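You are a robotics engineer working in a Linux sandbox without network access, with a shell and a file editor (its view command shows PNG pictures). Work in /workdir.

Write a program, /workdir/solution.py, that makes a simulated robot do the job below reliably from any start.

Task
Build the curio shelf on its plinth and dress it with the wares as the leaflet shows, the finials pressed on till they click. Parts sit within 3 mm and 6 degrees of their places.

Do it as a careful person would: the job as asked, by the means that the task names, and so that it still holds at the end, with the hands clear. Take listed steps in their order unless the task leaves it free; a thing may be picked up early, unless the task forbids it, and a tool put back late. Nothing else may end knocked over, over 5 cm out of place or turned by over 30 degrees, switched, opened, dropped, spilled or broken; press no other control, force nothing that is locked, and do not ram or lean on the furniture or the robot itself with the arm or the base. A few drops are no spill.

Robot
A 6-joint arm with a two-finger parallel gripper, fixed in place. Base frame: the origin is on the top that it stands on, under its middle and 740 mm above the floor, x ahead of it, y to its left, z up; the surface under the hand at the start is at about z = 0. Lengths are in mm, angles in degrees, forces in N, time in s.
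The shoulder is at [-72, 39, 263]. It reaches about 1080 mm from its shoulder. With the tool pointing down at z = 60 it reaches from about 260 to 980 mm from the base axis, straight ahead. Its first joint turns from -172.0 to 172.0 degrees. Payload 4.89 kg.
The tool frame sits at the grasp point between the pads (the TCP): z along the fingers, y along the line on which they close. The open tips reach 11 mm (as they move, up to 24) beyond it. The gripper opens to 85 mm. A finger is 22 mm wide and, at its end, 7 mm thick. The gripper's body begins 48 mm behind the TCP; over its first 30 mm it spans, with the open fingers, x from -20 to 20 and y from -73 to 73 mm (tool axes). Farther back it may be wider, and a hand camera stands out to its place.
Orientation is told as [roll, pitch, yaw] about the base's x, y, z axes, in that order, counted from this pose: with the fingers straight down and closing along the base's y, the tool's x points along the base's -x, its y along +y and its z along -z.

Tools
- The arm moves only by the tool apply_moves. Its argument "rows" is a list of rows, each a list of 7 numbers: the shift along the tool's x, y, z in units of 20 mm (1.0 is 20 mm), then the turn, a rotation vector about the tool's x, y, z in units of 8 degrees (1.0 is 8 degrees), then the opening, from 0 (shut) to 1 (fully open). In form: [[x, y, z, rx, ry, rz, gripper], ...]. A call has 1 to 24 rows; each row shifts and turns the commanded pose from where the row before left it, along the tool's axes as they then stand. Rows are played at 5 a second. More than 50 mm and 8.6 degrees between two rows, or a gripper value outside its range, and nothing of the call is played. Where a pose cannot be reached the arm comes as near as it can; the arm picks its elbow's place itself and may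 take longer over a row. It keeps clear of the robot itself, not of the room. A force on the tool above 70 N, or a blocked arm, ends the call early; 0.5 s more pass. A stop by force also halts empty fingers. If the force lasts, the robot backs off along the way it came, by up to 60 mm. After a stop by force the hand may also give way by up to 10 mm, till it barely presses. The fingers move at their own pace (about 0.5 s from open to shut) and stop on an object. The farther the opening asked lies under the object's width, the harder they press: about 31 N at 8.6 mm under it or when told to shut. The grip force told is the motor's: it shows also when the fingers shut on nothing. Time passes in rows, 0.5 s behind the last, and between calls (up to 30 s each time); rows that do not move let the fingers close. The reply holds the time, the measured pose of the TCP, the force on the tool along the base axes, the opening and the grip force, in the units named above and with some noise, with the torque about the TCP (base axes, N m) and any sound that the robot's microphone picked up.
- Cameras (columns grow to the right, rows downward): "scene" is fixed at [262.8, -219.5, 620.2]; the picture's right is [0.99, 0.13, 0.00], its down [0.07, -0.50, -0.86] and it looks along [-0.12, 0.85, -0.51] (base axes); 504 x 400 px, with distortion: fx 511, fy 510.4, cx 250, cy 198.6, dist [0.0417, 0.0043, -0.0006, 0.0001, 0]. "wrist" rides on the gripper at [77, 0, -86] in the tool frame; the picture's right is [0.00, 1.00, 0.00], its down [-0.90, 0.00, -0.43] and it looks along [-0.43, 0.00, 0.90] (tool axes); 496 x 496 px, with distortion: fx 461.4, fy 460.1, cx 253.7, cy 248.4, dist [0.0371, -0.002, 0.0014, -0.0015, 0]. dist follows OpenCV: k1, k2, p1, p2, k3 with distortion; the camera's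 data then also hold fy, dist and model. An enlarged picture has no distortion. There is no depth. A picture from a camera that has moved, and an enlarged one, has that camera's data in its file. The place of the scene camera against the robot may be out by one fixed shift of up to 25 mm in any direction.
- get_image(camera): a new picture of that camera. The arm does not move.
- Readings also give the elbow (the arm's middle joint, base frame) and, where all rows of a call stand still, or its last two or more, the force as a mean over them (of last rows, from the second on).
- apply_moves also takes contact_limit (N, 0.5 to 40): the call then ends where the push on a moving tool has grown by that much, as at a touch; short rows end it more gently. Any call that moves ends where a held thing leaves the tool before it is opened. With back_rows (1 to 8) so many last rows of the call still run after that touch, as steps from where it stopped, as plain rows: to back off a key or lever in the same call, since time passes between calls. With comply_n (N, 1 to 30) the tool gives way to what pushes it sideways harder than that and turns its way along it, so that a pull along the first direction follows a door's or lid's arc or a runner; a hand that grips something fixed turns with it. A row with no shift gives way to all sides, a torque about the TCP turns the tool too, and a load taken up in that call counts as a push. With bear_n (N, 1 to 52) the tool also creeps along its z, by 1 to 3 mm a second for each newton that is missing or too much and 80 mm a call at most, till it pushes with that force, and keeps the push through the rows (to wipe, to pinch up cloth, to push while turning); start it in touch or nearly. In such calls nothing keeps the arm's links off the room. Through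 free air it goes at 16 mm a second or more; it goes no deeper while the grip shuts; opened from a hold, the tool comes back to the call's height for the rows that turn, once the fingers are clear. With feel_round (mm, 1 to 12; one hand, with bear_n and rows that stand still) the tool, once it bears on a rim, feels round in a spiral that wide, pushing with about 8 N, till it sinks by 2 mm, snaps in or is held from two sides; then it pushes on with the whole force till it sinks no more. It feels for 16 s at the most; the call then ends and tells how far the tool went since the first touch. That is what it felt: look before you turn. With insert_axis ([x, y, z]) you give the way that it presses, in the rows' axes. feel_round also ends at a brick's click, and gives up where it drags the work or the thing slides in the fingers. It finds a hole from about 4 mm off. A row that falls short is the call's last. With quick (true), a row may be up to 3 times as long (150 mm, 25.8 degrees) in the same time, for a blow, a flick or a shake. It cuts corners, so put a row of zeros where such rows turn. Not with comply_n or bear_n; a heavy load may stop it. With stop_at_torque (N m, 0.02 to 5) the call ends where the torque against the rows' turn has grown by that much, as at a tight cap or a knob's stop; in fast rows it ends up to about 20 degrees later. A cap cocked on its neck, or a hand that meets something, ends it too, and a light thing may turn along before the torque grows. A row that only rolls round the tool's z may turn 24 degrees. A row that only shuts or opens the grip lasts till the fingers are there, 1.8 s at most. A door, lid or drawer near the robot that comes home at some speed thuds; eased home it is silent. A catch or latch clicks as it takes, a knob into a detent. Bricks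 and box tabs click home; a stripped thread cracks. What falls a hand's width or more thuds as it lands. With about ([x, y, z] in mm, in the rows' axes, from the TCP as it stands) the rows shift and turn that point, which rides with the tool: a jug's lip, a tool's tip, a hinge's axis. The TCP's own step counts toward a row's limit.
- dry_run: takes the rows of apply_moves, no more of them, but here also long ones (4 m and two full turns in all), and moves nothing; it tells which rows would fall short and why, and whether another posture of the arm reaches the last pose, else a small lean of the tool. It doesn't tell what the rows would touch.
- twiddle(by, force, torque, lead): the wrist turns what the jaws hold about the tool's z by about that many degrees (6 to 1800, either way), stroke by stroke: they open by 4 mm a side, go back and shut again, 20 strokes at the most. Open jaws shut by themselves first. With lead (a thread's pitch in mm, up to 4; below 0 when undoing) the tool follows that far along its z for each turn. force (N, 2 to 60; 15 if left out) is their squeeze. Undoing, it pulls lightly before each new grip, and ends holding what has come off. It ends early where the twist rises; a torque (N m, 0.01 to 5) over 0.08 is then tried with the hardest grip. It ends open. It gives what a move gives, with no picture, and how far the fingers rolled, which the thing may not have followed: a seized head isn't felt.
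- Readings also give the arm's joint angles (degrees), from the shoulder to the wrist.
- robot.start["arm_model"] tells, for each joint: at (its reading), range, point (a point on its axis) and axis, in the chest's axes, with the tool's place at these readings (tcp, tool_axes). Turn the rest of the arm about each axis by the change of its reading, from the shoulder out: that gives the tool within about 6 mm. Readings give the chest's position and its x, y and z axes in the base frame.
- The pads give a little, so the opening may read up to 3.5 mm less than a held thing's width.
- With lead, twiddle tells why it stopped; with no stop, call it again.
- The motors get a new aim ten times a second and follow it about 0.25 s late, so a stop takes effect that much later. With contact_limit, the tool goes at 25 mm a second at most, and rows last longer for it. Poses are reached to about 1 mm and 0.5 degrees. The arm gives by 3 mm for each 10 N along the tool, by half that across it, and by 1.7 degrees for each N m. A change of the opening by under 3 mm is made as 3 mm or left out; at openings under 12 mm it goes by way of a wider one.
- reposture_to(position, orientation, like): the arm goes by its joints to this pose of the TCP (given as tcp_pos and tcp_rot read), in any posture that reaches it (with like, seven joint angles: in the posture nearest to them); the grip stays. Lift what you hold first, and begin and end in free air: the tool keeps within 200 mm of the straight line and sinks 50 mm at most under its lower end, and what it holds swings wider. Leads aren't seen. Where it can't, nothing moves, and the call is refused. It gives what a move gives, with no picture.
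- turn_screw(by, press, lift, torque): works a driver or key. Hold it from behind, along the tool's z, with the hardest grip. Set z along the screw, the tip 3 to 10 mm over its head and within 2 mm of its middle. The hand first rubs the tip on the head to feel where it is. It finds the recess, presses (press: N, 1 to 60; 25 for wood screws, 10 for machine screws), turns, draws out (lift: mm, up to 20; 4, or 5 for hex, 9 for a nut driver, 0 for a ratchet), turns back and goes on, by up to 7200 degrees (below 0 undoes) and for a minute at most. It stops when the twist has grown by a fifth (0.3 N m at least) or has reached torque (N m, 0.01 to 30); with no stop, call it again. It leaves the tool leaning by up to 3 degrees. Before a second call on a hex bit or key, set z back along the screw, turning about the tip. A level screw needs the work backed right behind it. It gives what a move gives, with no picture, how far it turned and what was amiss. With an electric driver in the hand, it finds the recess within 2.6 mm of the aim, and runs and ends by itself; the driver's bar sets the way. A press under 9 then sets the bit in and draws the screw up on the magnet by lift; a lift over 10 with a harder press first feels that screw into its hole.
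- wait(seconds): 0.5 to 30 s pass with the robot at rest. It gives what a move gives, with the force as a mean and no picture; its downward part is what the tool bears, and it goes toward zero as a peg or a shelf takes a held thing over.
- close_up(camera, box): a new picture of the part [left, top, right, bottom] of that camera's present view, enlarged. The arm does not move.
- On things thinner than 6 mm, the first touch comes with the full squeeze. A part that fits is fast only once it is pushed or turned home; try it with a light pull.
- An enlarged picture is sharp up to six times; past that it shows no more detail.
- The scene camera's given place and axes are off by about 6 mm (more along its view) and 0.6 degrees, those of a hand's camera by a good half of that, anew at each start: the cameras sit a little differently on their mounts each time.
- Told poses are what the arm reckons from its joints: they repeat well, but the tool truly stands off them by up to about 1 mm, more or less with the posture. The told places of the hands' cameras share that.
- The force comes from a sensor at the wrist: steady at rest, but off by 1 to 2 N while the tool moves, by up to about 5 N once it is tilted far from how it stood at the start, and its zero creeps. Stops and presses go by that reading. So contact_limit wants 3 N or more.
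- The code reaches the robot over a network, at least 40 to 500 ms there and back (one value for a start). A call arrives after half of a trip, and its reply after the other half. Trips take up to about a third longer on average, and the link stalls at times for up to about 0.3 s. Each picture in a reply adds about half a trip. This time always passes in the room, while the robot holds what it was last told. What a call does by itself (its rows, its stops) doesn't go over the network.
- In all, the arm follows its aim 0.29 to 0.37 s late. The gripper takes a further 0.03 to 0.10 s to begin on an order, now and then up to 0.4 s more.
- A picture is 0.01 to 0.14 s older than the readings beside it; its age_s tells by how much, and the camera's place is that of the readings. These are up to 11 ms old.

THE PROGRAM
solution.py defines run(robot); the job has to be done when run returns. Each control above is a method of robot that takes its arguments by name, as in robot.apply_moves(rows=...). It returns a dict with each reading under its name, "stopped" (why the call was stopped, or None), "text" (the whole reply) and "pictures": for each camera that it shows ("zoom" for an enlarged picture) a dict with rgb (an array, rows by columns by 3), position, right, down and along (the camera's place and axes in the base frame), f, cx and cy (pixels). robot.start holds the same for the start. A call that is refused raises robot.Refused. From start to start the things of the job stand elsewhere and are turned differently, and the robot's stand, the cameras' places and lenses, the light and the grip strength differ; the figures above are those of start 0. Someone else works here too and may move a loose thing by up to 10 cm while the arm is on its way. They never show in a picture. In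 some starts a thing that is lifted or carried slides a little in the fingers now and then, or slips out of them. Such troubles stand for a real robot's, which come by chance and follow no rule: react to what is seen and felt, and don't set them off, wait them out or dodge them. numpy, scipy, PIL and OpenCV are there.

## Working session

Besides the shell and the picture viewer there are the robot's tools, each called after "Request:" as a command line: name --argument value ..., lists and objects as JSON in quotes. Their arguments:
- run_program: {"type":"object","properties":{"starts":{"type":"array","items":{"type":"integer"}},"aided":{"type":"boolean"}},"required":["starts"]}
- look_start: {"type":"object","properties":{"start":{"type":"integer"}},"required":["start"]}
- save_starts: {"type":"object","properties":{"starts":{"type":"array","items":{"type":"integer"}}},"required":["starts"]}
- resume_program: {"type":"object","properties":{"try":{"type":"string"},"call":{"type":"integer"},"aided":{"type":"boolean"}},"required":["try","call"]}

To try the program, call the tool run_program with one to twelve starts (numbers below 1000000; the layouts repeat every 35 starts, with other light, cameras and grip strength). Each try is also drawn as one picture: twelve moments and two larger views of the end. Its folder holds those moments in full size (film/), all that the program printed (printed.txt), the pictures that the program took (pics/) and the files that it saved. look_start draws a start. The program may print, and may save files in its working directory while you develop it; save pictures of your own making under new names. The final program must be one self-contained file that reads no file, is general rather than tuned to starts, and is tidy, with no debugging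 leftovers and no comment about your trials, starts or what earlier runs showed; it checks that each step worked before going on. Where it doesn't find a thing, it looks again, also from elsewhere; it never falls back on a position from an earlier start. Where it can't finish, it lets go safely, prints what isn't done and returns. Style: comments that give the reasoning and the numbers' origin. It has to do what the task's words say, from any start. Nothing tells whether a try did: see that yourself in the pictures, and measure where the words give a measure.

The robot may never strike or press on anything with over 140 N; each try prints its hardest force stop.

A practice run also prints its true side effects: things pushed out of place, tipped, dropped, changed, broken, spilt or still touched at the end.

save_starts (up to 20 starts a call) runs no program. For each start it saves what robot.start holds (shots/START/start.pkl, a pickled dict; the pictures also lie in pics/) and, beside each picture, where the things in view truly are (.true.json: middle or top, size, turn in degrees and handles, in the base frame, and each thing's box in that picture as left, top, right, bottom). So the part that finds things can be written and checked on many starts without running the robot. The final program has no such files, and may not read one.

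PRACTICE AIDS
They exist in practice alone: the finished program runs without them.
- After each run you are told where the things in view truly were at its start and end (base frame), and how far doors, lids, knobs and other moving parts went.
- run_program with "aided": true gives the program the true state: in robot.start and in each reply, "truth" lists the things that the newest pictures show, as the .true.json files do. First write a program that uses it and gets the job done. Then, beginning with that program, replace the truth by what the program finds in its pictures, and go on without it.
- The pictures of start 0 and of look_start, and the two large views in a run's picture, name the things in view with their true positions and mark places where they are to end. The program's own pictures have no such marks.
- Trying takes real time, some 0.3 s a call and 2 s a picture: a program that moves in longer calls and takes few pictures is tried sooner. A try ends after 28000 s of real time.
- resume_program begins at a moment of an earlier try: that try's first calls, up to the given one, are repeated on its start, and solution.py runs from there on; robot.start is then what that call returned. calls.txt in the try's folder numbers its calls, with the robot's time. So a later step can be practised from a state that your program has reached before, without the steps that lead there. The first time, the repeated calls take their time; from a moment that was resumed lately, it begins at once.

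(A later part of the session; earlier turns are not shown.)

```bash
cd /workdir/dev; cat a_shapes.py
```

```text
"""Builds the curio shelf on its plinth and dresses it, in the order of the leaflet.

The hand camera finds every part by fitting a model of its edges to pictures: on the table, in
the fingers and in its place. Lengths are in mm, angles in degrees, forces in N.
"""
import contextlib
import functools
import itertools
from collections import namedtuple

import cv2
import numpy as np
from numpy.linalg import inv as inverse
from scipy.linalg import eigh
from scipy.ndimage import distance_transform_edt
from scipy.spatial import ConvexHull
from scipy.spatial.distance import cdist
from scipy.spatial.transform import Rotation

# ------------------------------------------------------------------------------------------------
# Poses (4 x 4 matrices)
# ------------------------------------------------------------------------------------------------

X, Y, Z = np.eye(3)


def unit(v):
    return v / np.maximum(np.linalg.norm(v, axis=-1, keepdims=True), 1e-9)


def cross(u, v):
    """As np.cross for two single vectors, and many times as fast."""
    return np.array([u[1] * v[2] - u[2] * v[1], u[2] * v[0] - u[0] * v[2], u[0] * v[1] - u[1] * v[0]])


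def pose(position=(0, 0, 0), axes=np.eye(3)):
    T = np.eye(4)
    T[:3, :3], T[:3, 3] = axes, position
    return T


def shift(x, y, z):
    return pose((x, y, z))


def turn(axis, degrees=1.0):
    """A turn about the origin by the rotation vector axis * degrees."""
    return pose(axes=cv2.Rodrigues(np.radians(np.asarray(axis, float) * degrees))[0])


def carry(T, points):
    return np.asarray(points, float) @ T[:3, :3].T + T[:3, 3]


def turn_vector(T):
    return Rotation.from_matrix(T[:3, :3]).as_rotvec(degrees=True)


def nudged(T, change):
    """T shifted by change[:3] and turned by change[3:], both along its own axes."""
    return T @ shift(*change[:3]) @ turn(change[3:])


def difference(A, B):
    """The change with which nudged(A, change) is B."""
    D = inverse(A) @ B
    return np.r_[D[:3, 3], turn_vector(D)]


def heading(v):
    return np.degrees(np.arctan2(v[1], v[0]))


def flat(T, z=0.0):
    """T set level, at height z."""
    return shift(T[0, 3], T[1, 3], z) @ turn(Z, heading(T[:3, 0]))


def angle_between(u, v):
    return np.degrees(np.arccos(np.clip(unit(u) @ unit(v), -1, 1)))


def apart(A, B):
    return np.linalg.norm(A[:3, 3] - B[:3, 3])


# ------------------------------------------------------------------------------------------------
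# Shapes of the parts (sizes measured in close pictures of the kit)
# ------------------------------------------------------------------------------------------------

SMOOTH, CREASE, RIM = 0, 1, 2       # an edge shows only in outline / always / as the rim of a hole


def block(xs, ys, zs):
    return np.array(list(itertools.product(xs, ys, zs)), float)


def ring(radius, z, count=32):
    a = np.arange(count) * 2 * np.pi / count
    return np.column_stack([radius * np.cos(a), radius * np.sin(a), np.full(count, float(z))])


def turned(*profile):
    """A convex solid of revolution about z, from (radius, z) pairs."""
    return np.vstack([ring(r, z) for r, z in profile])


def tube(*stations):
    """A chain of convex pieces along (x, z, radius) stations in the plane y = 0."""
    S = np.array(stations, float)
    along = unit(np.gradient(S[:, :2], axis=0))
    rings = [np.array([x, 0, z]) + ring(r, 0, 12)[:, :2] @ np.array([[-dz, 0, dx], [0, 1, 0]])
             for (x, z, r), (dx, dz) in zip(S, along)]
    return [np.vstack(pair) for pair in zip(rings, rings[1:])]


def surface_points(solid, spacing):
    """Points all over a convex solid's faces, about spacing mm apart."""
    points = [solid]
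    for a, b, c in solid[ConvexHull(solid).simplices]:
        count = int(max(map(np.linalg.norm, (b - a, c - a, c - b))) * 1.5 / spacing) + 2
        s, t = np.mgrid[0:1:count * 1j, 0:1:count * 1j].reshape(2, -1, 1)
        points.append((a + s * (b - a) + t * (c - a))[(s + t)[:, 0] < 1.001])
    points = np.vstack(points)
    return points[np.unique((points / spacing).round(), axis=0, return_index=True)[1]]


class Shape:
    """A union of convex solids, with the rims of its holes given as (polygon, face normal).

    It keeps points along all edges, about 3 mm apart, which are what is fitted to pictures.
    """

    def __init__(self, colour, solids, rims=()):
        self.colour, self.solids, self.rims = colour, solids, list(rims)
        self.round = all(np.allclose(s.mean(0)[:2], 0) and len(s) % 32 == 0 for s in solids)
        hulls = [ConvexHull(s) for s in solids]
        self.planes = [np.unique(h.equations.round(5), axis=0) for h in hulls]
        self.corners = np.vstack(solids)
        self.low, self.high = self.corners.min(0), self.corners.max(0)
        self.middle = (self.low + self.high) / 2
        self.radius = np.linalg.norm(self.corners - self.middle, axis=1).max()

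        rows = []
        for index, hull in enumerate(hulls):
            own = np.vstack([self._edge_points(*edge) for edge in self._hull_edges(hull)])
            others = self.planes[:index] + self.planes[index + 1:]
            rows.append(own[self.depth(own[:, :3], others) < -0.05])    # seams are no edges
        for polygon, normal in self.rims:
            for a, b in zip(polygon, np.roll(polygon, -1, axis=0)):
                away = unit((a + b) / 2 - polygon.mean(0))
                rows.append(self._edge_points(a, b, normal, normal, away, RIM))
        rows = np.vstack(rows)
        self.point, self.step, self.face1, self.face2, self.inward = np.split(rows[:, :15], 5, 1)
        self.kind = rows[:, 15].astype(int)

        # Points well inside, for colour checks.
        inside = np.random.default_rng(0).uniform(self.low, self.high, (4000, 3))
        self.core = inside[self.depth(inside) > 1.5][:150]

    def skin(self):
        return np.vstack([surface_points(solid, 8) for solid in self.solids])

    @staticmethod
    def _hull_edges(hull):
        for i, (corners, neighbours) in enumerate(zip(hull.simplices, hull.neighbors)):
            for opposite, j in enumerate(neighbours):
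                n1, n2 = hull.equations[i, :3], hull.equations[j, :3]
                if i < j and n1 @ n2 < 0.9999:
                    a, b = hull.points[np.delete(corners, opposite)]
                    # Faces under 55 degrees apart (chamfers) are shaded too much alike to show.
                    yield a, b, n1, n2, -unit(n1 + n2), CREASE if n1 @ n2 < 0.57 else SMOOTH

    @staticmethod
    def _edge_points(a, b, face1, face2, inward, kind):
        count = max(1, round(np.linalg.norm(b - a) / 3))
        points = a + (np.arange(count)[:, None] + 0.5) / count * (b - a)
        rest = np.r_[(b - a) / count, face1, face2, inward, kind]
        return np.column_stack([points, np.tile(rest, (count, 1))])

    def depth(self, points, planes=None):
        """How far points lie inside the shape; negative outside."""
        depth = np.full(len(points), -np.inf)
        for p in self.planes if planes is None else planes:
            depth = np.maximum(depth, -(p[:, :3] @ points.T + p[:, 3:]).max(0))
        return depth

    def edges_towards(self, eye):
        """Indices of the edge points that show from the eye, and a flag for each on the outline."""
        to_eye = unit(eye - self.point)
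        facing1, facing2 = (to_eye * self.face1).sum(1), (to_eye * self.face2).sum(1)
        outline = (facing1 > 0) != (facing2 > 0)
        inner = (self.kind != SMOOTH) & (np.minimum(facing1, facing2) > 0.04)
        index = np.flatnonzero(outline | inner)
        return index[~self.hides(self.point[index], eye, -0.2)], outline

    def hides(self, points, eye, grow):
        """Which points the shape, grown by so many mm, hides from the eye."""
        hidden = np.zeros(len(points), bool)
        rays = eye - points
        t = np.clip(((self.middle - points) * rays).sum(1) / (rays ** 2).sum(1), 0, 1)
        near = np.linalg.norm(points + t[:, None] * rays - self.middle, axis=1) < self.radius + 5
        if near.any():
            for p in self.planes:
                height = points[near] @ p[:, :3].T + p[:, 3] - grow
                rate = rays[near] @ p[:, :3].T
                t = -height / np.where(np.abs(rate) < 1e-9, 1e-9, rate)
                enters = np.where(rate < -1e-9, t, 0).max(1)
                leaves = np.where(rate >= -1e-9, t, 1).min(1)
                hidden[near] |= np.maximum(enters, 0) < np.minimum(leaves, 1)
        return hidden


def joined(pieces):
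    """One wooden shape from (shape, pose) pairs."""
    return Shape("wood", [carry(T, solid) for shape, T in pieces for solid in shape.solids],
                 [(carry(T, rim), T[:3, :3] @ normal)
                  for shape, T in pieces for rim, normal in shape.rims])


def slot(x, z, normal=Z):
    """The rim of an 8.8 x 28.8 mm slot: 0.4 mm of play round a tenon."""
    corners = [(-4.4, -14.4), (4.4, -14.4), (4.4, 14.4), (-4.4, 14.4)]
    return np.array([(x + dx, y, z) for dx, y in corners]), normal


def recess(x, z, radius):
    return ring(radius, z) + x * X, Z


def upright(height, windows, radius):
    """Origin in the middle of the lower shoulder; a chamfered 9 mm tenon at either end."""
    def tenon(shoulder, way):
        return np.vstack([block((-4, 4), (-14, 14), (shoulder, shoulder + 7.5 * way)),
                          block((-2.5, 2.5), (-12.5, 12.5), (shoulder + 9 * way,))])
    rims = [(ring(radius, 0)[:, [2, 0, 1]] + (5 * side, 0, z), side * X)
            for z in windows for side in (-1, 1)]
    body = block((-5, 5), (-29, 29), (0, height))
    return Shape("wood", [body, tenon(0, -1), tenon(height, 1)], rims)


def board(length, slots, recess_x, recess_radius=17, extras=()):
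    """Origin in the middle of the underside."""
    rims = [slot(x, 10) for x in slots] + [slot(x, 0, -Z) for x in slots]
    body = block((-length / 2, length / 2), (-29, 29), (0, 10))
    return Shape("wood", [body, *extras], rims + [recess(recess_x, 10, recess_radius)])


def cup(colour):
    bowl = turned((13, 0), (17.5, 4), (20.5, 9), (22, 15), (22.4, 24))
    lip = turned((22.4, 23.5), (24, 25.8), (23.6, 27.3), (22.5, 28))
    return Shape(colour, [bowl, lip], [(ring(20.8, 28), Z)])


PIN_X = 90              # the top board's pins for the finials
PIN_HEIGHT = 8
RECESS_DEPTH = 2.5
LID_SEAT = 40.5           # the lid's foot above the teapot's
PLINTH = Shape("wood", [block((-145, 145), (-42, 42), (1.3, 22))],
               [slot(x, 22) for x in (-120, 0, 120)] + [recess(x, 22, 17) for x in (-60, 62)])
NAME_PLATE = block(np.arange(-18, 19, 4), (-42,), (8, 11, 14))      # on the front, at -y
SHORT, MEDIUM = upright(40, [20], 12), upright(60, [30], 18.5)
TALL, TALLEST = upright(90, [25, 65], 16), upright(110, [30.7, 79.3], 16.2)
LONG_BOARD = board(180, (-72, -44, 48, 72), 4)
SHORT_BOARD = board(130, (-49, -21, 47), 15)
TOP_BOARD = board(224, (-72, 72), 0, 22.5, [solid * (side, 1, 1) for side in (-1, 1) for solid in (
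    np.vstack([block((102.5, 112), (-29, 29), (10,)), block((109, 112), (-29, 29), (18,))]),
    turned((3, 10), (3, 9 + PIN_HEIGHT), (2, 10 + PIN_HEIGHT)) + PIN_X * X)])
RED_CUP, WHITE_CUP, BLUE_CUP = cup("red"), cup("white"), cup("blue")
VASE = Shape("celadon", [
    turned((13.2, 0), (20.2, 25), (24, 48.4), (21.6, 56), (18.2, 63), (9.3, 68)),
    turned((8.7, 66), (8.7, 76.5)), turned((8.7, 76.5), (11.8, 81))])
TEAPOT = Shape("wood", [
    turned((19.8, 0), (26.3, 6), (30.7, 15), (31.9, 23), (30.7, 32), (27, 41), (21.6, 46.5)),
    *tube((-26.6, 38.7, 5.5), (-36, 43, 4.8), (-43.7, 41.3, 4.3), (-47.7, 33.6, 4),
          (-46.6, 24.2, 3.9), (-40.6, 16.5, 4), (-30.2, 13.1, 5.2)),
    *tube((26.4, 26.8, 13.7), (27.9, 33.3, 11.5), (31.7, 41.4, 7), (35.6, 47.5, 3.6))],
    [(ring(15, 46.5), Z), (ring(17.7, 48.6), Z)])
LID = Shape("wood", [
    turned((13.6, 0), (13.6, 6)), turned((16.7, 6), (17.2, 7.5), (16.7, 9.2), (10, 12), (3, 14)),
    turned((2.7, 14), (4.4, 18), (4.9, 21), (4.2, 25), (1.5, 27))])
FINIAL = Shape("brass", [
    turned((7.5, 0), (7.5, 9), (4.8, 11.7)),
    turned((4.8, 11.7), (7.3, 15.8), (7.5, 18), (4.1, 22), (1, 23))],
    [(ring(3.2, 0), -Z)])
LEAFLET = Shape("print", [np.vstack([block((-210, 210), (0, 183), (0,)),      # it leans back
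                                     block((-210, 210), (143,), (270,))])])
LEAFLET_FOOT = Shape("print", [block((-210, 210), (0, 40), (0, 4))])

# The rack holds the uprights 32 mm apart, in this order, with their shoulders 18 mm up.
RACK_ORDER = (TALLEST, TALL, MEDIUM, SHORT, MEDIUM, SHORT)
RACK_PLACES = [shift(32 * i - 80, 0, 18) for i in range(6)]
RACK = Shape("pine", [block((-96, 96), (-33, 33), (0, 18))])
FULL_RACK = joined(list(zip(RACK_ORDER, RACK_PLACES)))



BOARDS = (LONG_BOARD, SHORT_BOARD, TOP_BOARD)
UPRIGHTS = (SHORT, MEDIUM, TALL, TALLEST)
CUPS = (RED_CUP, WHITE_CUP, BLUE_CUP)


def resting(shape, axis, degrees):
    """The pose of a shape that is tipped over so far and lies on the table, its middle at the origin."""
    T = turn(axis, degrees) @ shift(*-shape.middle)
    return shift(0, 0, -carry(T, shape.corners)[:, 2].min()) @ T


def tilts(shape):
    """The tilt at which a fallen part comes to lie, and one from which it rolls upright by itself.

    Both follow from its outline and its middle of weight.
    """
    return ((90, 0) if shape in (*UPRIGHTS, FINIAL) else (81, 0) if shape is VASE
            else (128, 45) if shape is LID else (180, 76))


def is_steady(shape, T):
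    """Whether a part can stay in pose T on a bare level top."""
    if shape.round:
        return min(abs(angle_between(T[2, :3], Z) - tilt) for tilt in (0, tilts(shape)[0])) < 15
    return shape is TEAPOT or np.abs(T[2, :3]).max() > 0.98


def levelled(shape, T):
    """T set quite level, and down on the table, if it is so within the errors of measuring."""
    axis = max(T[:3, :3].T[2 if shape.round else 0:], key=lambda v: abs(v[2]))
    axis, middle = axis * np.sign(axis[2]), pose(carry(T, shape.middle))
    if angle_between(axis, Z) < np.degrees(1.5 / shape.radius):
        T = middle @ turn(unit(cross(axis, Z)), angle_between(axis, Z)) @ inverse(middle) @ T
    height = carry(T, shape.corners)[:, 2].min()
    return shift(0, 0, -height) @ T if height < 2 else T


def usual_rest(shape):
    """How a part is laid out with the kit."""
    return resting(shape, Y, 90) if shape is FINIAL else np.eye(4)


def tilt_of(shape, T):
    """The axis, in the shape's frame, about which it is tipped over at pose T, and the angle."""
    axis = cross(T[2, :3], Z)
    if not shape.round or np.linalg.norm(axis) < 0.05:
        axis = Y if axis[1] >= 0 else -Y
    return unit(axis), angle_between(T[2, :3], Z)


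def right_way_up(shape, T):
    """An upright is the same either way up: the end that lies higher counts as its top."""
    middle = pose(shape.middle)
    return T @ middle @ turn(Y, 180) @ inverse(middle) if shape in UPRIGHTS and T[2, 2] < 0 else T


def is_upright(T):
    return T[2, 2] > 0.95


def is_spun(shape, T):
    """Whether the shape at pose T looks the same however it is turned about the vertical."""
    return shape.round and abs(T[2, 2]) > 0.95


def like_poses(shape, T):
    """The poses in which the shape looks just as it does at T."""
    step = 20 if shape.round else 180 if shape in UPRIGHTS or shape is TOP_BOARD else 360
    return [T @ turn(Z, yaw) for yaw in range(0, 360, step)]


def nearest_like(shape, T, near):
    """Of the poses in which the shape looks as it does at T, the one turned least from near."""
    if shape.round:
        axis = unit(cross(near[:3, 2], T[:3, 2]))
        return pose(T[:3, 3], (turn(axis, angle_between(near[:3, 2], T[:3, 2])) @ near)[:3, :3])
    return min(like_poses(shape, T), key=lambda U: np.linalg.norm(difference(near, U)[3:]))
```

```bash
cd /workdir/dev; cat b_vision.py
```

```text
# ------------------------------------------------------------------------------------------------
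# Pictures
# ------------------------------------------------------------------------------------------------

# The hand camera in the tool frame; its axes are the picture's right, its down and its view.
MOUNT = pose((76.8, 0, -86.1), np.array([[0, 1, 0], [-0.9028, 0, -0.43], [-0.43, 0, 0.9028]]).T)
PICTURE, FOCAL = 496, 461       # its size and focal length in pixels


def ramp(value, zero, one):
    return np.clip((value - zero) / (one - zero), 0, 1)


def finger_reach(gap):
    """How far the tips stand beyond the TCP: they swing on 57 mm links, from 24 to 11 mm."""
    return 24 - 57.15 + np.sqrt(57.15 ** 2 - (gap / 2 - 6) ** 2)


def finger_solids(gap):
    """Pad, its backing and the links of either finger, in the tool frame."""
    tip, y = finger_reach(gap), gap / 2
    one = [block((-11, 11), (y, y + 7.5), (tip - 38, tip)),
           block((-8, 8), (y + 7, y + 14), (tip - 42, tip - 6)),
           np.vstack([block((-20, 20), (y - 1, y + 30), (tip - 38, tip - 55)),
                      block((-20, 20), (5, 70), (-80,))])]
    return one + [solid * (1, -1, 1) for solid in one]


class View:
    """A hand camera picture without distortion, with the colours of the kit marked in it."""

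    def __init__(self, picture, gap, optics):
        self.optics = optics
        f = picture["f"]
        self.K = np.array([[f, 0, picture["cx"]], [0, picture.get("fy", f), picture["cy"]],
                           [0, 0, 1]])
        u, _, vt = np.linalg.svd(np.array([picture[k] for k in ("right", "down", "along")]).T)
        self.told = pose(picture["position"], u @ vt)
        self.tool = self.told @ inverse(MOUNT)
        rgb = np.asarray(picture["rgb"], np.float32)
        self.size = rgb.shape[1::-1]
        self.usable = np.ones(rgb.shape[:2], np.float32)
        if "dist" in picture:
            maps = cv2.initUndistortRectifyMap(self.K, np.asarray(picture["dist"], float), None,
                                               self.K, self.size, cv2.CV_32FC1)
            rgb = cv2.remap(rgb, *maps, cv2.INTER_CUBIC, borderMode=cv2.BORDER_REPLICATE)
            self.usable = cv2.remap(self.usable, *maps, cv2.INTER_NEAREST)
        self.rgb = np.clip(rgb, 0, 255).astype(np.uint8)
        self.fingers = self.silhouette([carry(self.tool, s) for s in finger_solids(gap)])
        # Until the mount is calibrated the fingers may show up to 5 mm off.
        margin = int(f / 110 * (1.5 if optics.calibrated else 5))
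        self.usable *= 1 - cv2.dilate(self.fingers, np.ones((2 * margin + 1,) * 2, np.uint8))
        self._cache = {}

    @property
    def camera(self):
        return self.told @ self.optics.mount_error

    def project(self, points, camera=None):
        """Pixels and depths of points in the base frame."""
        local = carry(inverse(self.camera if camera is None else camera), points)
        depth = np.maximum(local[:, 2], 1.0)
        return (local[:, :2] / depth[:, None]) * np.diag(self.K)[:2] + self.K[:2, 2], depth

    def silhouette(self, solids):
        mask = np.zeros(self.size[::-1], np.uint8)
        for solid in solids:
            pixels, depth = self.project(solid)
            if (depth > 5).sum() > 2:
                outline = cv2.convexHull(np.round(pixels[depth > 5] * 8).astype(np.int32))
                cv2.fillConvexPoly(mask, outline, 1, shift=3)
        return mask

    def apart_from(self, things):
        """1 for the pixels that show none of these (shape, pose) pairs, else 0."""
        covered = self.silhouette([carry(T, s) for shape, T in things for s in shape.solids])
        return 1 - cv2.dilate(covered, np.ones((5, 5), np.uint8))

    @staticmethod
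    def sample(image, pixels):
        p = np.asarray(pixels, np.float32).reshape(len(pixels), -1, 2)
        values = cv2.remap(image, p[..., 0], p[..., 1], cv2.INTER_LINEAR)
        return values.reshape(pixels.shape[:-1] + image.shape[2:])

    def level(self, image, z, corner, cell, cells):
        """The image as it lies on the level plane at z, on a grid of cells from a corner."""
        plane = np.array([[cell, 0, corner[0]], [0, cell, corner[1]], [0, 0, z], [0, 0, 1]])
        H = self.K @ (inverse(self.camera) @ plane)[:3]
        ahead = np.add.outer(H[2, 1] * np.arange(cells), H[2, 0] * np.arange(cells)) + H[2, 2] > 0
        flags = cv2.INTER_LINEAR | cv2.WARP_INVERSE_MAP
        return cv2.warpPerspective(image, H, (cells, cells), flags=flags) * ahead

    def chroma(self):
        """log(R/G), log(G/B) and log G. The 8 counts added keep grain in the dark from showing."""
        logs = np.log(cv2.GaussianBlur(self.rgb.astype(np.float32), (0, 0), 0.9) + 8)
        return logs[..., 0] - logs[..., 1], logs[..., 1] - logs[..., 2], logs[..., 1]

    def shading(self):
        """The picture on a square-root scale, where edges in light and in shade count alike."""
        return cv2.GaussianBlur(np.sqrt(self.rgb.astype(np.float32) + 4), (0, 0), 0.7)

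    def mask(self, colour):
        """How well each pixel matches a colour, from 0 to 1."""
        if not self._cache:
            red, yellow, light = self.chroma()
            # The table takes out the colour cast: it stands (0.14, 0.27) off grey, at hue 62.
            red, yellow = red - self.optics.table[0] + 0.14, yellow - self.optics.table[1] + 0.27
            hue, strength = np.degrees(np.arctan2(yellow, red)), np.hypot(red, yellow)
            redder = red - 0.14 - 0.35 * (yellow - 0.27)
            table = (ramp(np.abs(redder), 0.10, 0.05) * ramp(yellow, 0.08, 0.15)
                     * ramp(yellow, 0.62, 0.5))
            sure = table > 0.9
            bright = light - (np.median(light[sure]) if sure.sum() > 3000 else np.log(160))
            masks = dict(
                table=table * ramp(bright, -1.2, -0.9),
                wood=ramp(redder, 0.05, 0.12) * ramp(hue, 2, 9) * ramp(hue, 60, 52),
                red=ramp(np.abs(hue), 18, 11) * ramp(strength, 0.1, 0.25),
                blue=ramp(np.abs(hue + 115), 50, 35) * ramp(strength, 0.08, 0.16),
                celadon=ramp(np.abs((hue - 150 + 180) % 360 - 180), 55, 40)
                * ramp(strength, 0.07, 0.14),
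                white=ramp(strength, 0.15, 0.09) * ramp(bright, -0.9, -0.6),
                grey=ramp(strength, 0.2, 0.12) * ramp(bright, -1.7, -1.35),
                brass=ramp(np.abs(hue - 76), 18, 12) * ramp(strength, 0.48, 0.62))
            # Printed paper is white with marks all over it; walls are white too, but plain.
            marks = ramp(cv2.blur(light, (9, 9)) - light, 0.05, 0.12) * self.usable
            masks["print"] = (ramp(cv2.GaussianBlur(marks, (0, 0), 14), 0.03, 0.07) * (1 - table)
                              * ramp(cv2.GaussianBlur(masks["white"], (0, 0), 14), 0.25, 0.4))
            self._cache = {k: (m * 255).astype(np.uint8) for k, m in masks.items()}
        return self._cache[colour].astype(np.float32) / 255 * self.usable

    def body(self, shape):
        """The pixels that may show a shape, in shade too: white glaze is dark grey there."""
        return self.mask("grey" if shape.colour == "white" else shape.colour)


class Optics:
    """What is learnt about the hand camera in a run: its mount's error and the table's colour."""

    def __init__(self):
        self.mount_error = np.eye(4)
        self.calibrated = False
        self.table = (0.14, 0.29)

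    def learn_table(self, views, spot):
        """The table's is the commonest colour within 250 mm of a spot in the middle of the work."""
        patch = spot + block(*[np.arange(-250, 251, 6)] * 2, (0,))
        samples = []
        for view in views:
            pixels = view.project(patch)[0]
            colours = view.sample(np.dstack(view.chroma()[:2]), pixels)
            samples.append(colours[view.sample(view.usable, pixels) > 0.99])
        samples = np.vstack(samples)
        self.table = np.median(samples, axis=0)
        for _ in range(5):
            nearest = np.argsort(np.linalg.norm(samples - self.table, axis=1))[:len(samples) // 2]
            self.table = np.median(samples[nearest], axis=0)


# ------------------------------------------------------------------------------------------------
# Fitting shapes to pictures
# ------------------------------------------------------------------------------------------------

# support: the share of the visible edges that the pictures show where the model has them;
# fill: the share of the body that has its colour; seen: the length of visible edge, in mm.
Fit = namedtuple("Fit", "pose support fill seen")

EDGE_CONTRAST = 0.22    # least step of the shading per pixel; grain and wood figure stay under it


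def visible_edges(view, shape, T, others):
    """Indices of the shape's edge points that show in the view, and which are on its outline."""
    index, outline = shape.edges_towards(carry(inverse(T), view.camera[:3, 3]))
    index = index[view.sample(view.usable, view.project(carry(T, shape.point[index]))[0]) > 0.99]
    for other, U in others:
        if len(index):
            eye = carry(inverse(U), view.camera[:3, 3])
            points = carry(inverse(U) @ T, shape.point[index])
            # Started 1.5 mm towards the eye, a ray doesn't count what the part merely touches.
            index = index[~other.hides(points + 1.5 * unit(eye - points), eye, 0.2)]
    return index, outline[index]


class EdgeSearch:
    """The steps of shading found across each of a shape's visible edges in one view."""

    def __init__(self, view, shape, T, others, reach):
        self.view = view
        index, outline = visible_edges(view, shape, T, others)
        self.points = shape.point[index]
        if not len(index):
            return
        self.pixels, depth = view.project(carry(T, self.points))
        step = view.project(carry(T, self.points + shape.step[index]))[0] - self.pixels
        inward = view.project(carry(T, self.points + shape.inward[index]))[0] - self.pixels
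        self.scale = view.K[0, 0] / depth                                   # pixels per mm
        self.length = np.linalg.norm(step, axis=1) / self.scale
        along = unit(step)
        self.normals = along[:, ::-1] * (1, -1)
        self.normals *= np.where((self.normals * inward).sum(1) > 0, -1, 1)[:, None]

        half = int(np.clip(reach * np.median(self.scale), 3, 60)) + 3
        self.offsets = np.arange(-half, half + 1.0)
        lines = self.pixels[:, None] + self.offsets[:, None] * self.normals[:, None]
        shading = view.shading()
        profile = sum(view.sample(shading, lines + k * along[:, None]) for k in (-1.5, 0, 1.5)) / 3
        change = np.linalg.norm(np.gradient(profile, axis=1), axis=2)
        # The part's side of an edge can't be table, nor can the other side of a crease. Glaze
        # mirrors the table at a grazing angle, so the test is made 2 mm in.
        table, inset = view.mask("table"), np.maximum(2 * self.scale, 2)[:, None] * self.normals
        change_ok = 1 - view.sample(table, lines - inset[:, None])
        crease = ~outline & (shape.kind[index] == CREASE)
        change_ok[crease] *= 1 - view.sample(table, lines + inset[:, None] / 2)[crease]
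        before, after = np.roll(change, 1, axis=1), np.roll(change, -1, axis=1)
        peak = (change >= before) & (change > after) & (change > EDGE_CONTRAST) & (change_ok > 0.3)
        peak &= view.sample(view.usable, lines) > 0.99
        peak[:, :2] = peak[:, -2:] = False
        self.strength = peak * np.sqrt(np.minimum(change, 2.0)) * change_ok
        self.places = self.offsets + 0.5 * (before - after) / np.minimum(
            before - 2 * change + after, -1e-6) * peak

    def misses(self, T, camera=None):
        """How many pixels each step lies from the model's edge at pose T."""
        moved = self.view.project(carry(T, self.points), camera)[0] - self.pixels
        return self.places - (moved * self.normals).sum(1)[:, None]

    def best(self, T, spread):
        """For each edge point the likeliest step within about spread mm: its place and weight."""
        width = np.maximum(spread * self.scale, 0.8)[:, None]
        likely = self.strength / (1 + (self.misses(T) / width) ** 2) ** 2
        rows, pick = np.arange(len(likely)), likely.argmax(1)
        weight = likely[rows, pick] * self.length / np.maximum(width[:, 0], 1) ** 2
        return self.places[rows, pick], weight

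    def residuals(self, T, places, camera=None):
        moved = self.view.project(carry(T, self.points), camera)[0] - self.pixels
        return (moved * self.normals).sum(1) - places

    def supported(self, T):
        """The length of edge with a step within 0.6 mm (1.3 pixels at least) of it."""
        close = np.abs(self.misses(T)) < np.maximum(0.6 * self.scale, 1.3)[:, None]
        return self.length[(close & (self.strength > 0)).any(1)].sum()


def linearised(function, count):
    """The value and the derivatives, at zero, of a function of count numbers."""
    now = function(np.zeros(count))
    return now, np.column_stack([(function(0.01 * e) - now) / 0.01 for e in np.eye(count)])


def newton_step(residuals, count):
    now, jacobian = linearised(residuals, count)
    return -np.linalg.lstsq(jacobian, now, rcond=None)[0]


def coarse_fit(searches, start, whiten, reach):
    """The pose that lays the most edge on steps of shading, from a grid round start.

    A plain descent would settle on whatever edges lie nearest, such as those of a slot behind.
    """
    rates = [linearised(lambda change: s.residuals(nudged(start, change), 0), 6)[1] for s in searches]
    in_mm = np.vstack([r / s.scale[:, None] for r, s in zip(rates, searches)])
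    # The grid runs along the three changes that the freedom allows and the pictures show most.
    shown, ways = eigh(in_mm.T @ in_mm / len(in_mm), whiten.T @ whiten)
    shown, ways = np.sqrt(np.maximum(shown[3:], 1e-9)), ways[:, 3:]
    spacing = max(0.5, reach / 13, 0.7 / max(np.median(s.scale) for s in searches))
    counts = (np.minimum(2.5 * shown, 0.8 * reach) / spacing).astype(int)
    grid = np.array(list(itertools.product(*(range(-n, n + 1) for n in counts)))) * spacing / shown
    score = -1.5 * (grid ** 2).sum(1)
    for s, rate in zip(searches, rates):
        every = slice(None, None, len(rate) // 150 + 1)
        width = np.maximum(1.2 * spacing * s.scale[every], 1.2)[:, None, None]
        near = np.exp(-0.5 * ((s.places[every, None] - s.offsets[:, None]) / width) ** 2)
        evidence = (near * np.minimum(s.strength[every, None], 0.8)).max(2)
        evidence *= s.length[every, None] * every.step
        columns = np.clip((grid @ (rate[every] @ ways).T - s.offsets[0]).round(), 0, len(s.offsets) - 1)
        score += evidence[np.arange(len(evidence)), columns.astype(int)].sum(1)
    return nudged(start, ways @ grid[score.argmax()]), spacing


def search_edges(views, shape, T, others, reach):
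    searches = [EdgeSearch(view, shape, T, others, reach) for view in views]
< truncated lines 282-306 >
...= np.diag(1 / np.asarray(freedom, float)) if np.ndim(freedom) == 1 else freedom
    searches = search_edges(views, shape, start, others, 1.2 * reach)
    if not searches:
        return Fit(start, 0.0, 0.0, 0.0)
    T, spacing = coarse_fit(searches, start, whiten, reach)
    for spreads in ([2 * spacing, 1.3 * spacing], [0.5, 0.3, 0.2]):
        searches = search_edges(views, shape, T, others, 1.5 * spreads[0] + 0.5)
        if not searches:
            return Fit(start, 0.0, 0.0, 0.0)
        for spread in np.repeat(spreads, 2):
            picks = [s.best(T, spread) for s in searches]

            def residuals(change):
                U = nudged(T, change)
                # Neighbouring points err together, so 10 mm of edge count as one measurement.
                edges = [s.residuals(U, places) * np.sqrt(weight / 10)
                         for s, (places, weight) in zip(searches, picks)]
                return np.concatenate(edges + [whiten @ difference(start, U)])
            T = nudged(T, newton_step(residuals, 6))
    seen = sum(s.length.sum() for s in searches)
    support = sum(s.supported(T) for s in searches) / max(seen, 1)
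    dbgfit(views,shape,start,whiten,others,reach,T)
    return Fit(T, support, colour_fill(views, shape, T, others), seen)


def on_level(T, height=0.5, lean=0.15, slide=50, spin=30):
    """The freedom of a thing that rests on a level top: it may only slide and turn about z."""
    freedom = np.array([slide, slide, height, lean, lean, spin])
    return np.diag(1 / freedom) @ np.kron(np.eye(2), T[:3, :3])


def in_fingers(shape, grip, slide):
    """The freedom of a held part: it can slide and turn in the pads' plane, and hardly otherwise."""
    R, p = grip[:3, :3], grip[:3, 3]
    to_tool = np.block([[R, np.radians(np.cross(p, R.T).T)], [np.zeros((3, 3)), R]])
    # A bellied part can also roll sideways between the pads, and the teapot twist about its axis.
    roll = slide if shape in (VASE, TEAPOT, LID) else 0.8
    twist = np.diag([1, 1, 1, 1, 1, 0.15 if shape is TEAPOT else 1])
    return np.diag(1 / np.array([slide, 0.8, slide, roll, 1.3 * slide, 0.8])) @ to_tool @ twist


def track(view, shape, T, freedom, others, rivals=()):
    """Fits a shape that should be at pose T; freedom(slide) tells how it may have moved.

    Some changes hardly show, such as the distance of a cup seen from above. So a large one is
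    believed only if it fits clearly better than a small one. rivals are poses still farther off.
    """
    best = fit([view], shape, T, freedom(1), others, 2.5)
    for starts, enough in (([T], 0.88), (rivals, 0.78)):
        if len(starts) and best.support < enough:
            far = max((fit([view], shape, U, freedom(6), others, 10) for U in starts),
                      key=lambda found: found.support * min(found.seen, best.seen / 2))
            best = far if far.support > best.support + 0.1 else best
    return best


def calibrate(optics, views, shape, T, others):
    """Finds the error of the camera's mount, and the pose of a shape that all the views show."""
    poses = [fit([view], shape, T, on_level(T, 3, 0.3), others, 7.0).pose for view in views]
    searches = [(s, s.best(U, 0.3)) for view, U in zip(views, poses)
                for s in search_edges([view], shape, U, others, 1.0)]
    start = flat(T)
    for spread in (None, None, None, 1.0, 0.6, 0.4, 0.3):
        if spread:
            searches = [(s, s.best(T, spread)) for s, _ in searches]

        def residuals(change):
            U, error = nudged(T, change[:6]), nudged(optics.mount_error, change[6:])
            edges = [s.residuals(U, places, s.view.told @ error) * np.sqrt(weight / 10)
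                     for s, (places, weight) in searches]
            # The mount is said to be off by some 3.5 mm and 0.35 degrees.
            mount = difference(np.eye(4), error) / (3, 3, 3, 0.3, 0.3, 0.3)
            return np.concatenate(edges + [mount, on_level(start, 0.3, 0.05) @ difference(start, U)])
        change = newton_step(residuals, 12)
        T, optics.mount_error = nudged(T, change[:6]), nudged(optics.mount_error, change[6:])
    optics.calibrated = True
    return T


def inside(outline, point):
    """How far a point lies within an outline, seen from above."""
    return cv2.pointPolygonTest(outline.astype(np.float32), np.asarray(point)[:2].tolist(), True)


def candidates(views, shape, rest, centre, radius, yaws, others):
    """Yields likely poses within radius of centre, for a shape that rests as in the pose rest.

    Three level slices of the shape are slid over maps of where the views have its colour at
    those heights; its colour in a band round a slice counts against a place.
    """
    cell = 2.0 if shape.radius < 200 else 5.0
    corners = carry(rest, shape.corners)
    reach = int((np.hypot(*corners[:, :2].T).max() + 10) / cell) + 1
    cells = 2 * (int(radius / cell) + reach) + 1
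    corner = np.asarray(centre[:2]) - cell * (cells // 2)
    grid = np.mgrid[-reach:reach + 1, -reach:reach + 1][::-1].reshape(2, -1).T * cell
    low, high = corners[:, 2].min(), min(corners[:, 2].max(), 90 + rest[2, 3])
    masks = [np.array([v.mask(shape.colour), v.mask("table"), v.usable]) * v.apart_from(others)
             for v in views]
    layers = []
    for z in low + (high - low) * np.array([0.2, 0.5, 0.8]):
        own, table, seen = sum(np.array([v.level(m, z, corner, cell, cells) for m in three])
                               for v, three in zip(views, masks))
        # Table seen through a place rules it out; another colour may only stand before it.
        occupied = own / (own + 3 * table + 0.4 * np.maximum(seen - own - table, 0) + 0.02)
        points = carry(inverse(rest), np.column_stack([grid, np.full(len(grid), z)]))
        body = (shape.depth(points) > 0).reshape(2 * reach + 1, -1)
        if body.any():
            away = distance_transform_edt(~body) * cell
            band = (away > cell) & (away < 5 + 2 * cell)
            layers.append((occupied.astype(np.float32), body, band))
    body_area, band_area = (sum(layer[k].sum() for layer in layers) for k in (1, 2))
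    best, best_yaw = -1.0, 0.0
    for yaw in yaws:
        spin = cv2.getRotationMatrix2D((reach, reach), -float(yaw), 1)
        score = 0
        for occupied, body, band in layers:
            kernel = (body / body_area - 0.7 * band / band_area).astype(np.float32)
            score += cv2.matchTemplate(occupied, cv2.warpAffine(kernel, spin, kernel.shape),
                                       cv2.TM_CCORR)
        best_yaw, best = np.where(score > best, yaw, best_yaw), np.maximum(score, best)
    while best.max() > 0.25:
        row, column = np.unravel_index(best.argmax(), best.shape)
        x, y = corner + cell * (np.array([column, row]) + reach)
        yield shift(x, y, 0) @ turn(Z, best_yaw[row, column]) @ rest
        cv2.circle(best, (int(column), int(row)), int(max(12, 0.4 * shape.radius) / cell), -1, -1)



@functools.cache
def aspects(shape):
    """For 400 directions all round a shape: 32 edge points that show, their steps, the edges' length."""
    k = np.arange(400) + 0.5
    z, angle = 1 - k / 200, np.pi * (1 + np.sqrt(5)) * k        # a Fibonacci spiral
    directions = np.column_stack([*np.sqrt(1 - z * z) * (np.cos(angle), np.sin(angle)), z])
    picks, lengths = [], []
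    for direction in directions:
        index = shape.edges_towards(shape.middle + 350 * direction)[0]
        run = np.cumsum(np.linalg.norm(np.cross(shape.step[index], direction), axis=1))
        picks.append(index[np.searchsorted(run, (np.arange(32) + 0.5) / 32 * run[-1])])
        lengths.append(run[-1])
    return directions, shape.point[picks] - shape.middle, shape.step[picks], np.array(lengths)


class Traces:
    """The colour and the edges in a view that known things don't account for, as signs of a shape.

    Many poses are judged at once, each given by its axes and by the place of the shape's middle.
    """

    def __init__(self, view, shape, others):
        self.view, self.shape = view, shape
        own, table = view.body(shape), view.mask("table")
        # On a known thing of the same colour, or on the leaflet's pictures, the colour says little.
        new = view.apart_from([o for o in others if o[0].colour in (shape.colour, "print")])
        self.colour = ((0.9 + 0.6 * new) * own - 0.5 - table) * view.usable

        slopes = [cv2.Sobel(view.shading(), -1, *d) / 8 for d in ((1, 0), (0, 1))]
        edges = cv2.Canny(*[(1000 * s).astype(np.int16) for s in slopes],
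                          500 * EDGE_CONTRAST, 800 * EDGE_CONTRAST, L2gradient=True)
        for i, (other, T) in enumerate(others):
            index = visible_edges(view, other, T, others[:i] + others[i + 1:])[0]
            ends = [view.project(carry(T, other.point[index] + half * other.step[index]))[0]
                    for half in (-0.5, 0.5)]
            cv2.polylines(edges, list(np.stack(ends, 1).round().astype(np.int32)), False, 0, 4)
        # Glaze and print are full of marks of their own, and so are the table's shadows.
        edges = (edges * view.apart_from([o for o in others if o[0].colour not in ("wood", "pine")]) > 0) & (
            cv2.dilate(own, np.ones((7, 7))) > 0.3)
        dx, dy = slopes
        angle = np.arctan2(-2 * (dx * dy).sum(2), (dy * dy - dx * dx).sum(2)) / 2
        # For each of 8 directions, how far off the nearest edge is that runs that way.
        self.away = np.array([cv2.distanceTransform(
            np.uint8(~(edges & (np.abs(np.sin(angle - k * np.pi / 8)) < 0.3))), cv2.DIST_L2, 3)
            for k in range(8)])

    def seen(self, axes, middles, points):
        """Rows, columns and camera coordinates of points of the shape, and which are in the picture."""
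        to_camera = inverse(self.view.camera)
        local = points @ (to_camera[:3, :3] @ axes).swapaxes(1, 2) + carry(to_camera, middles)[:, None]
        pixels = local[..., :2] / np.maximum(local[..., 2:], 1) * self.view.K[0, 0] + self.view.K[:2, 2]
        column, row = np.moveaxis(np.clip(pixels + 0.5, 0, np.subtract(self.view.size, 1)), 2, 0).astype(int)
        return row, column, local, self.view.usable[row, column] * (np.abs(pixels[..., 0] - column) < 1) * (
            np.abs(pixels[..., 1] - row) < 1)

    def colour_score(self, axes, middles, count):
        row, column, _, shown = self.seen(axes, middles, self.shape.core[:count] - self.shape.middle)
        return (self.colour[row, column] * shown).mean(1)

    def score(self, axes, middles, spread):
        """About the length of edge found within spread mm, less a share of what is missing."""
        directions, points, steps, lengths = aspects(self.shape)
        to_eye = ((self.view.camera[:3, 3] - middles)[:, None] @ axes)[:, 0]
        aspect = (to_eye @ directions.T).argmax(1)
        row, column, local, shown = self.seen(axes, middles, points[aspect])
        step = steps[aspect] @ (self.view.camera[:3, :3].T @ axes).swapaxes(1, 2)
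        dx, dy = np.moveaxis(step[..., :2] * local[..., 2:] - local[..., :2] * step[..., 2:], 2, 0)
        away = self.away[(np.arctan2(dy, dx) * 8 / np.pi).round().astype(int) % 8, row, column]
        found = 1 / (1 + np.minimum(away * local[..., 2] / self.view.K[0, 0] / spread, 100) ** 2)
        return (lengths[aspect] * ((found - 0.25) * shown).mean(1)
                + 0.5 * lengths.mean() * self.colour_score(axes, middles, 24))


def tumbled(views, shape, centre, radius, others, clutter):
    """Likely poses within radius of centre for a shape that has fallen, and may lie anyhow on anything.

    Of many random poses, the best are bettered by ever smaller random changes.
    """
    random = np.random.default_rng(0)
    traces = [Traces(view, shape, others) for view in views]
    levels = [0, 0] + [T[2, 3] + s.solids[0][:, 2].max() for s, T in others
                       if (s in (PLINTH, RACK, *BOARDS) or s in UPRIGHTS and shape in BOARDS)
                       and T[2, 3] + s.high[2] > 15 and np.hypot(*(T[:3, 3] - centre)[:2]) < radius + s.radius]
    hull = (shape.corners - shape.middle)[ConvexHull(shape.corners).vertices]
    # Half of them lie as a part can on a level top.
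    stances = Rotation.from_rotvec(np.outer(random.choice([0, tilts(shape)[0]], 1500), Y), degrees=True)
    spins = Rotation.from_rotvec(np.outer(random.uniform(0, 360, 1500), Z), degrees=True)
    turns = np.vstack([(spins * stances).as_matrix(), Rotation.from_quat(random.normal(size=(1500, 4))).as_matrix()])
    heights = -(turns[:, 2] @ hull.T).min(1)

    def best(count, axes, middles, scores):
        """The best so many. Each better one in the same 30 mm cell counts against a pose."""
        order = np.argsort(-scores)
        cells = np.unique((middles[order, :2] // 30) @ (1, 1000), return_inverse=True)[1]
        rivals = np.cumsum(cells[:, None] == np.arange(cells.max() + 1), axis=0)[np.arange(len(cells)), cells]
        order = order[np.argsort(rivals > count // 6, kind="stable")[:count]]
        return axes[order], middles[order]

    def scores(axes, middles, spread):
        sunk = np.maximum(-(axes[:, 2] @ hull.T).min(1) - middles[:, 2] - spread, 0)
        return sum(t.score(axes, middles, spread) for t in traces) * (clutter.depth(middles) < 0) - 20 * sunk

    batches = []
    for _ in range(12):
        pick = random.integers(len(turns), size=40000)
        middles = np.column_stack([centre[:2] + random.uniform(-radius, radius, (len(pick), 2)),
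                                   heights[pick] + random.choice(levels, len(pick))])
        # Colour is quick to judge, and rules out most. A little noise keeps a choice among equals.
        rough = sum(t.colour_score(turns[pick], middles, 8) for t in traces) / len(traces)
        rough += random.normal(0, 0.1, len(pick)) - (clutter.depth(middles * (1, 1, 0)) >= 0)
        axes, middles = best(4000, turns[pick], middles, rough)
        batches.append(best(40, axes, middles, scores(axes, middles, 3)))
    axes, middles = map(np.concatenate, zip(*batches))
    for size, count in zip(np.geomspace(5, 0.8, 18), np.geomspace(480, 60, 18).astype(int)):
        changes = random.normal(0, size, (len(axes), 16, 6)) * random.uniform(0, 1.5, (len(axes), 16, 1))
        changes[:, 0] = 0
        turned_by = Rotation.from_rotvec(changes[..., 3:].reshape(-1, 3) * 1.3 / shape.radius).as_matrix()
        axes, middles = turned_by @ np.repeat(axes, 16, 0), (middles[:, None] + changes[..., :3]).reshape(-1, 3)
        score = scores(axes, middles, 0.8 + 0.45 * size)
        heirs = np.arange(0, len(score), 16) + score.reshape(-1, 16).argmax(1)
        axes, middles = best(count, axes[heirs], middles[heirs], score[heirs])
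    poses = []
    for T in (right_way_up(shape, pose(m, R) @ shift(*-shape.middle)) for R, m in zip(axes, middles)):
        if all(np.linalg.norm(difference(U, nearest_like(shape, T, U)) / (1, 1, 1, 3, 3, 3)) > 5 for U in poses):
            poses.append(T)
    return poses[:10]
```

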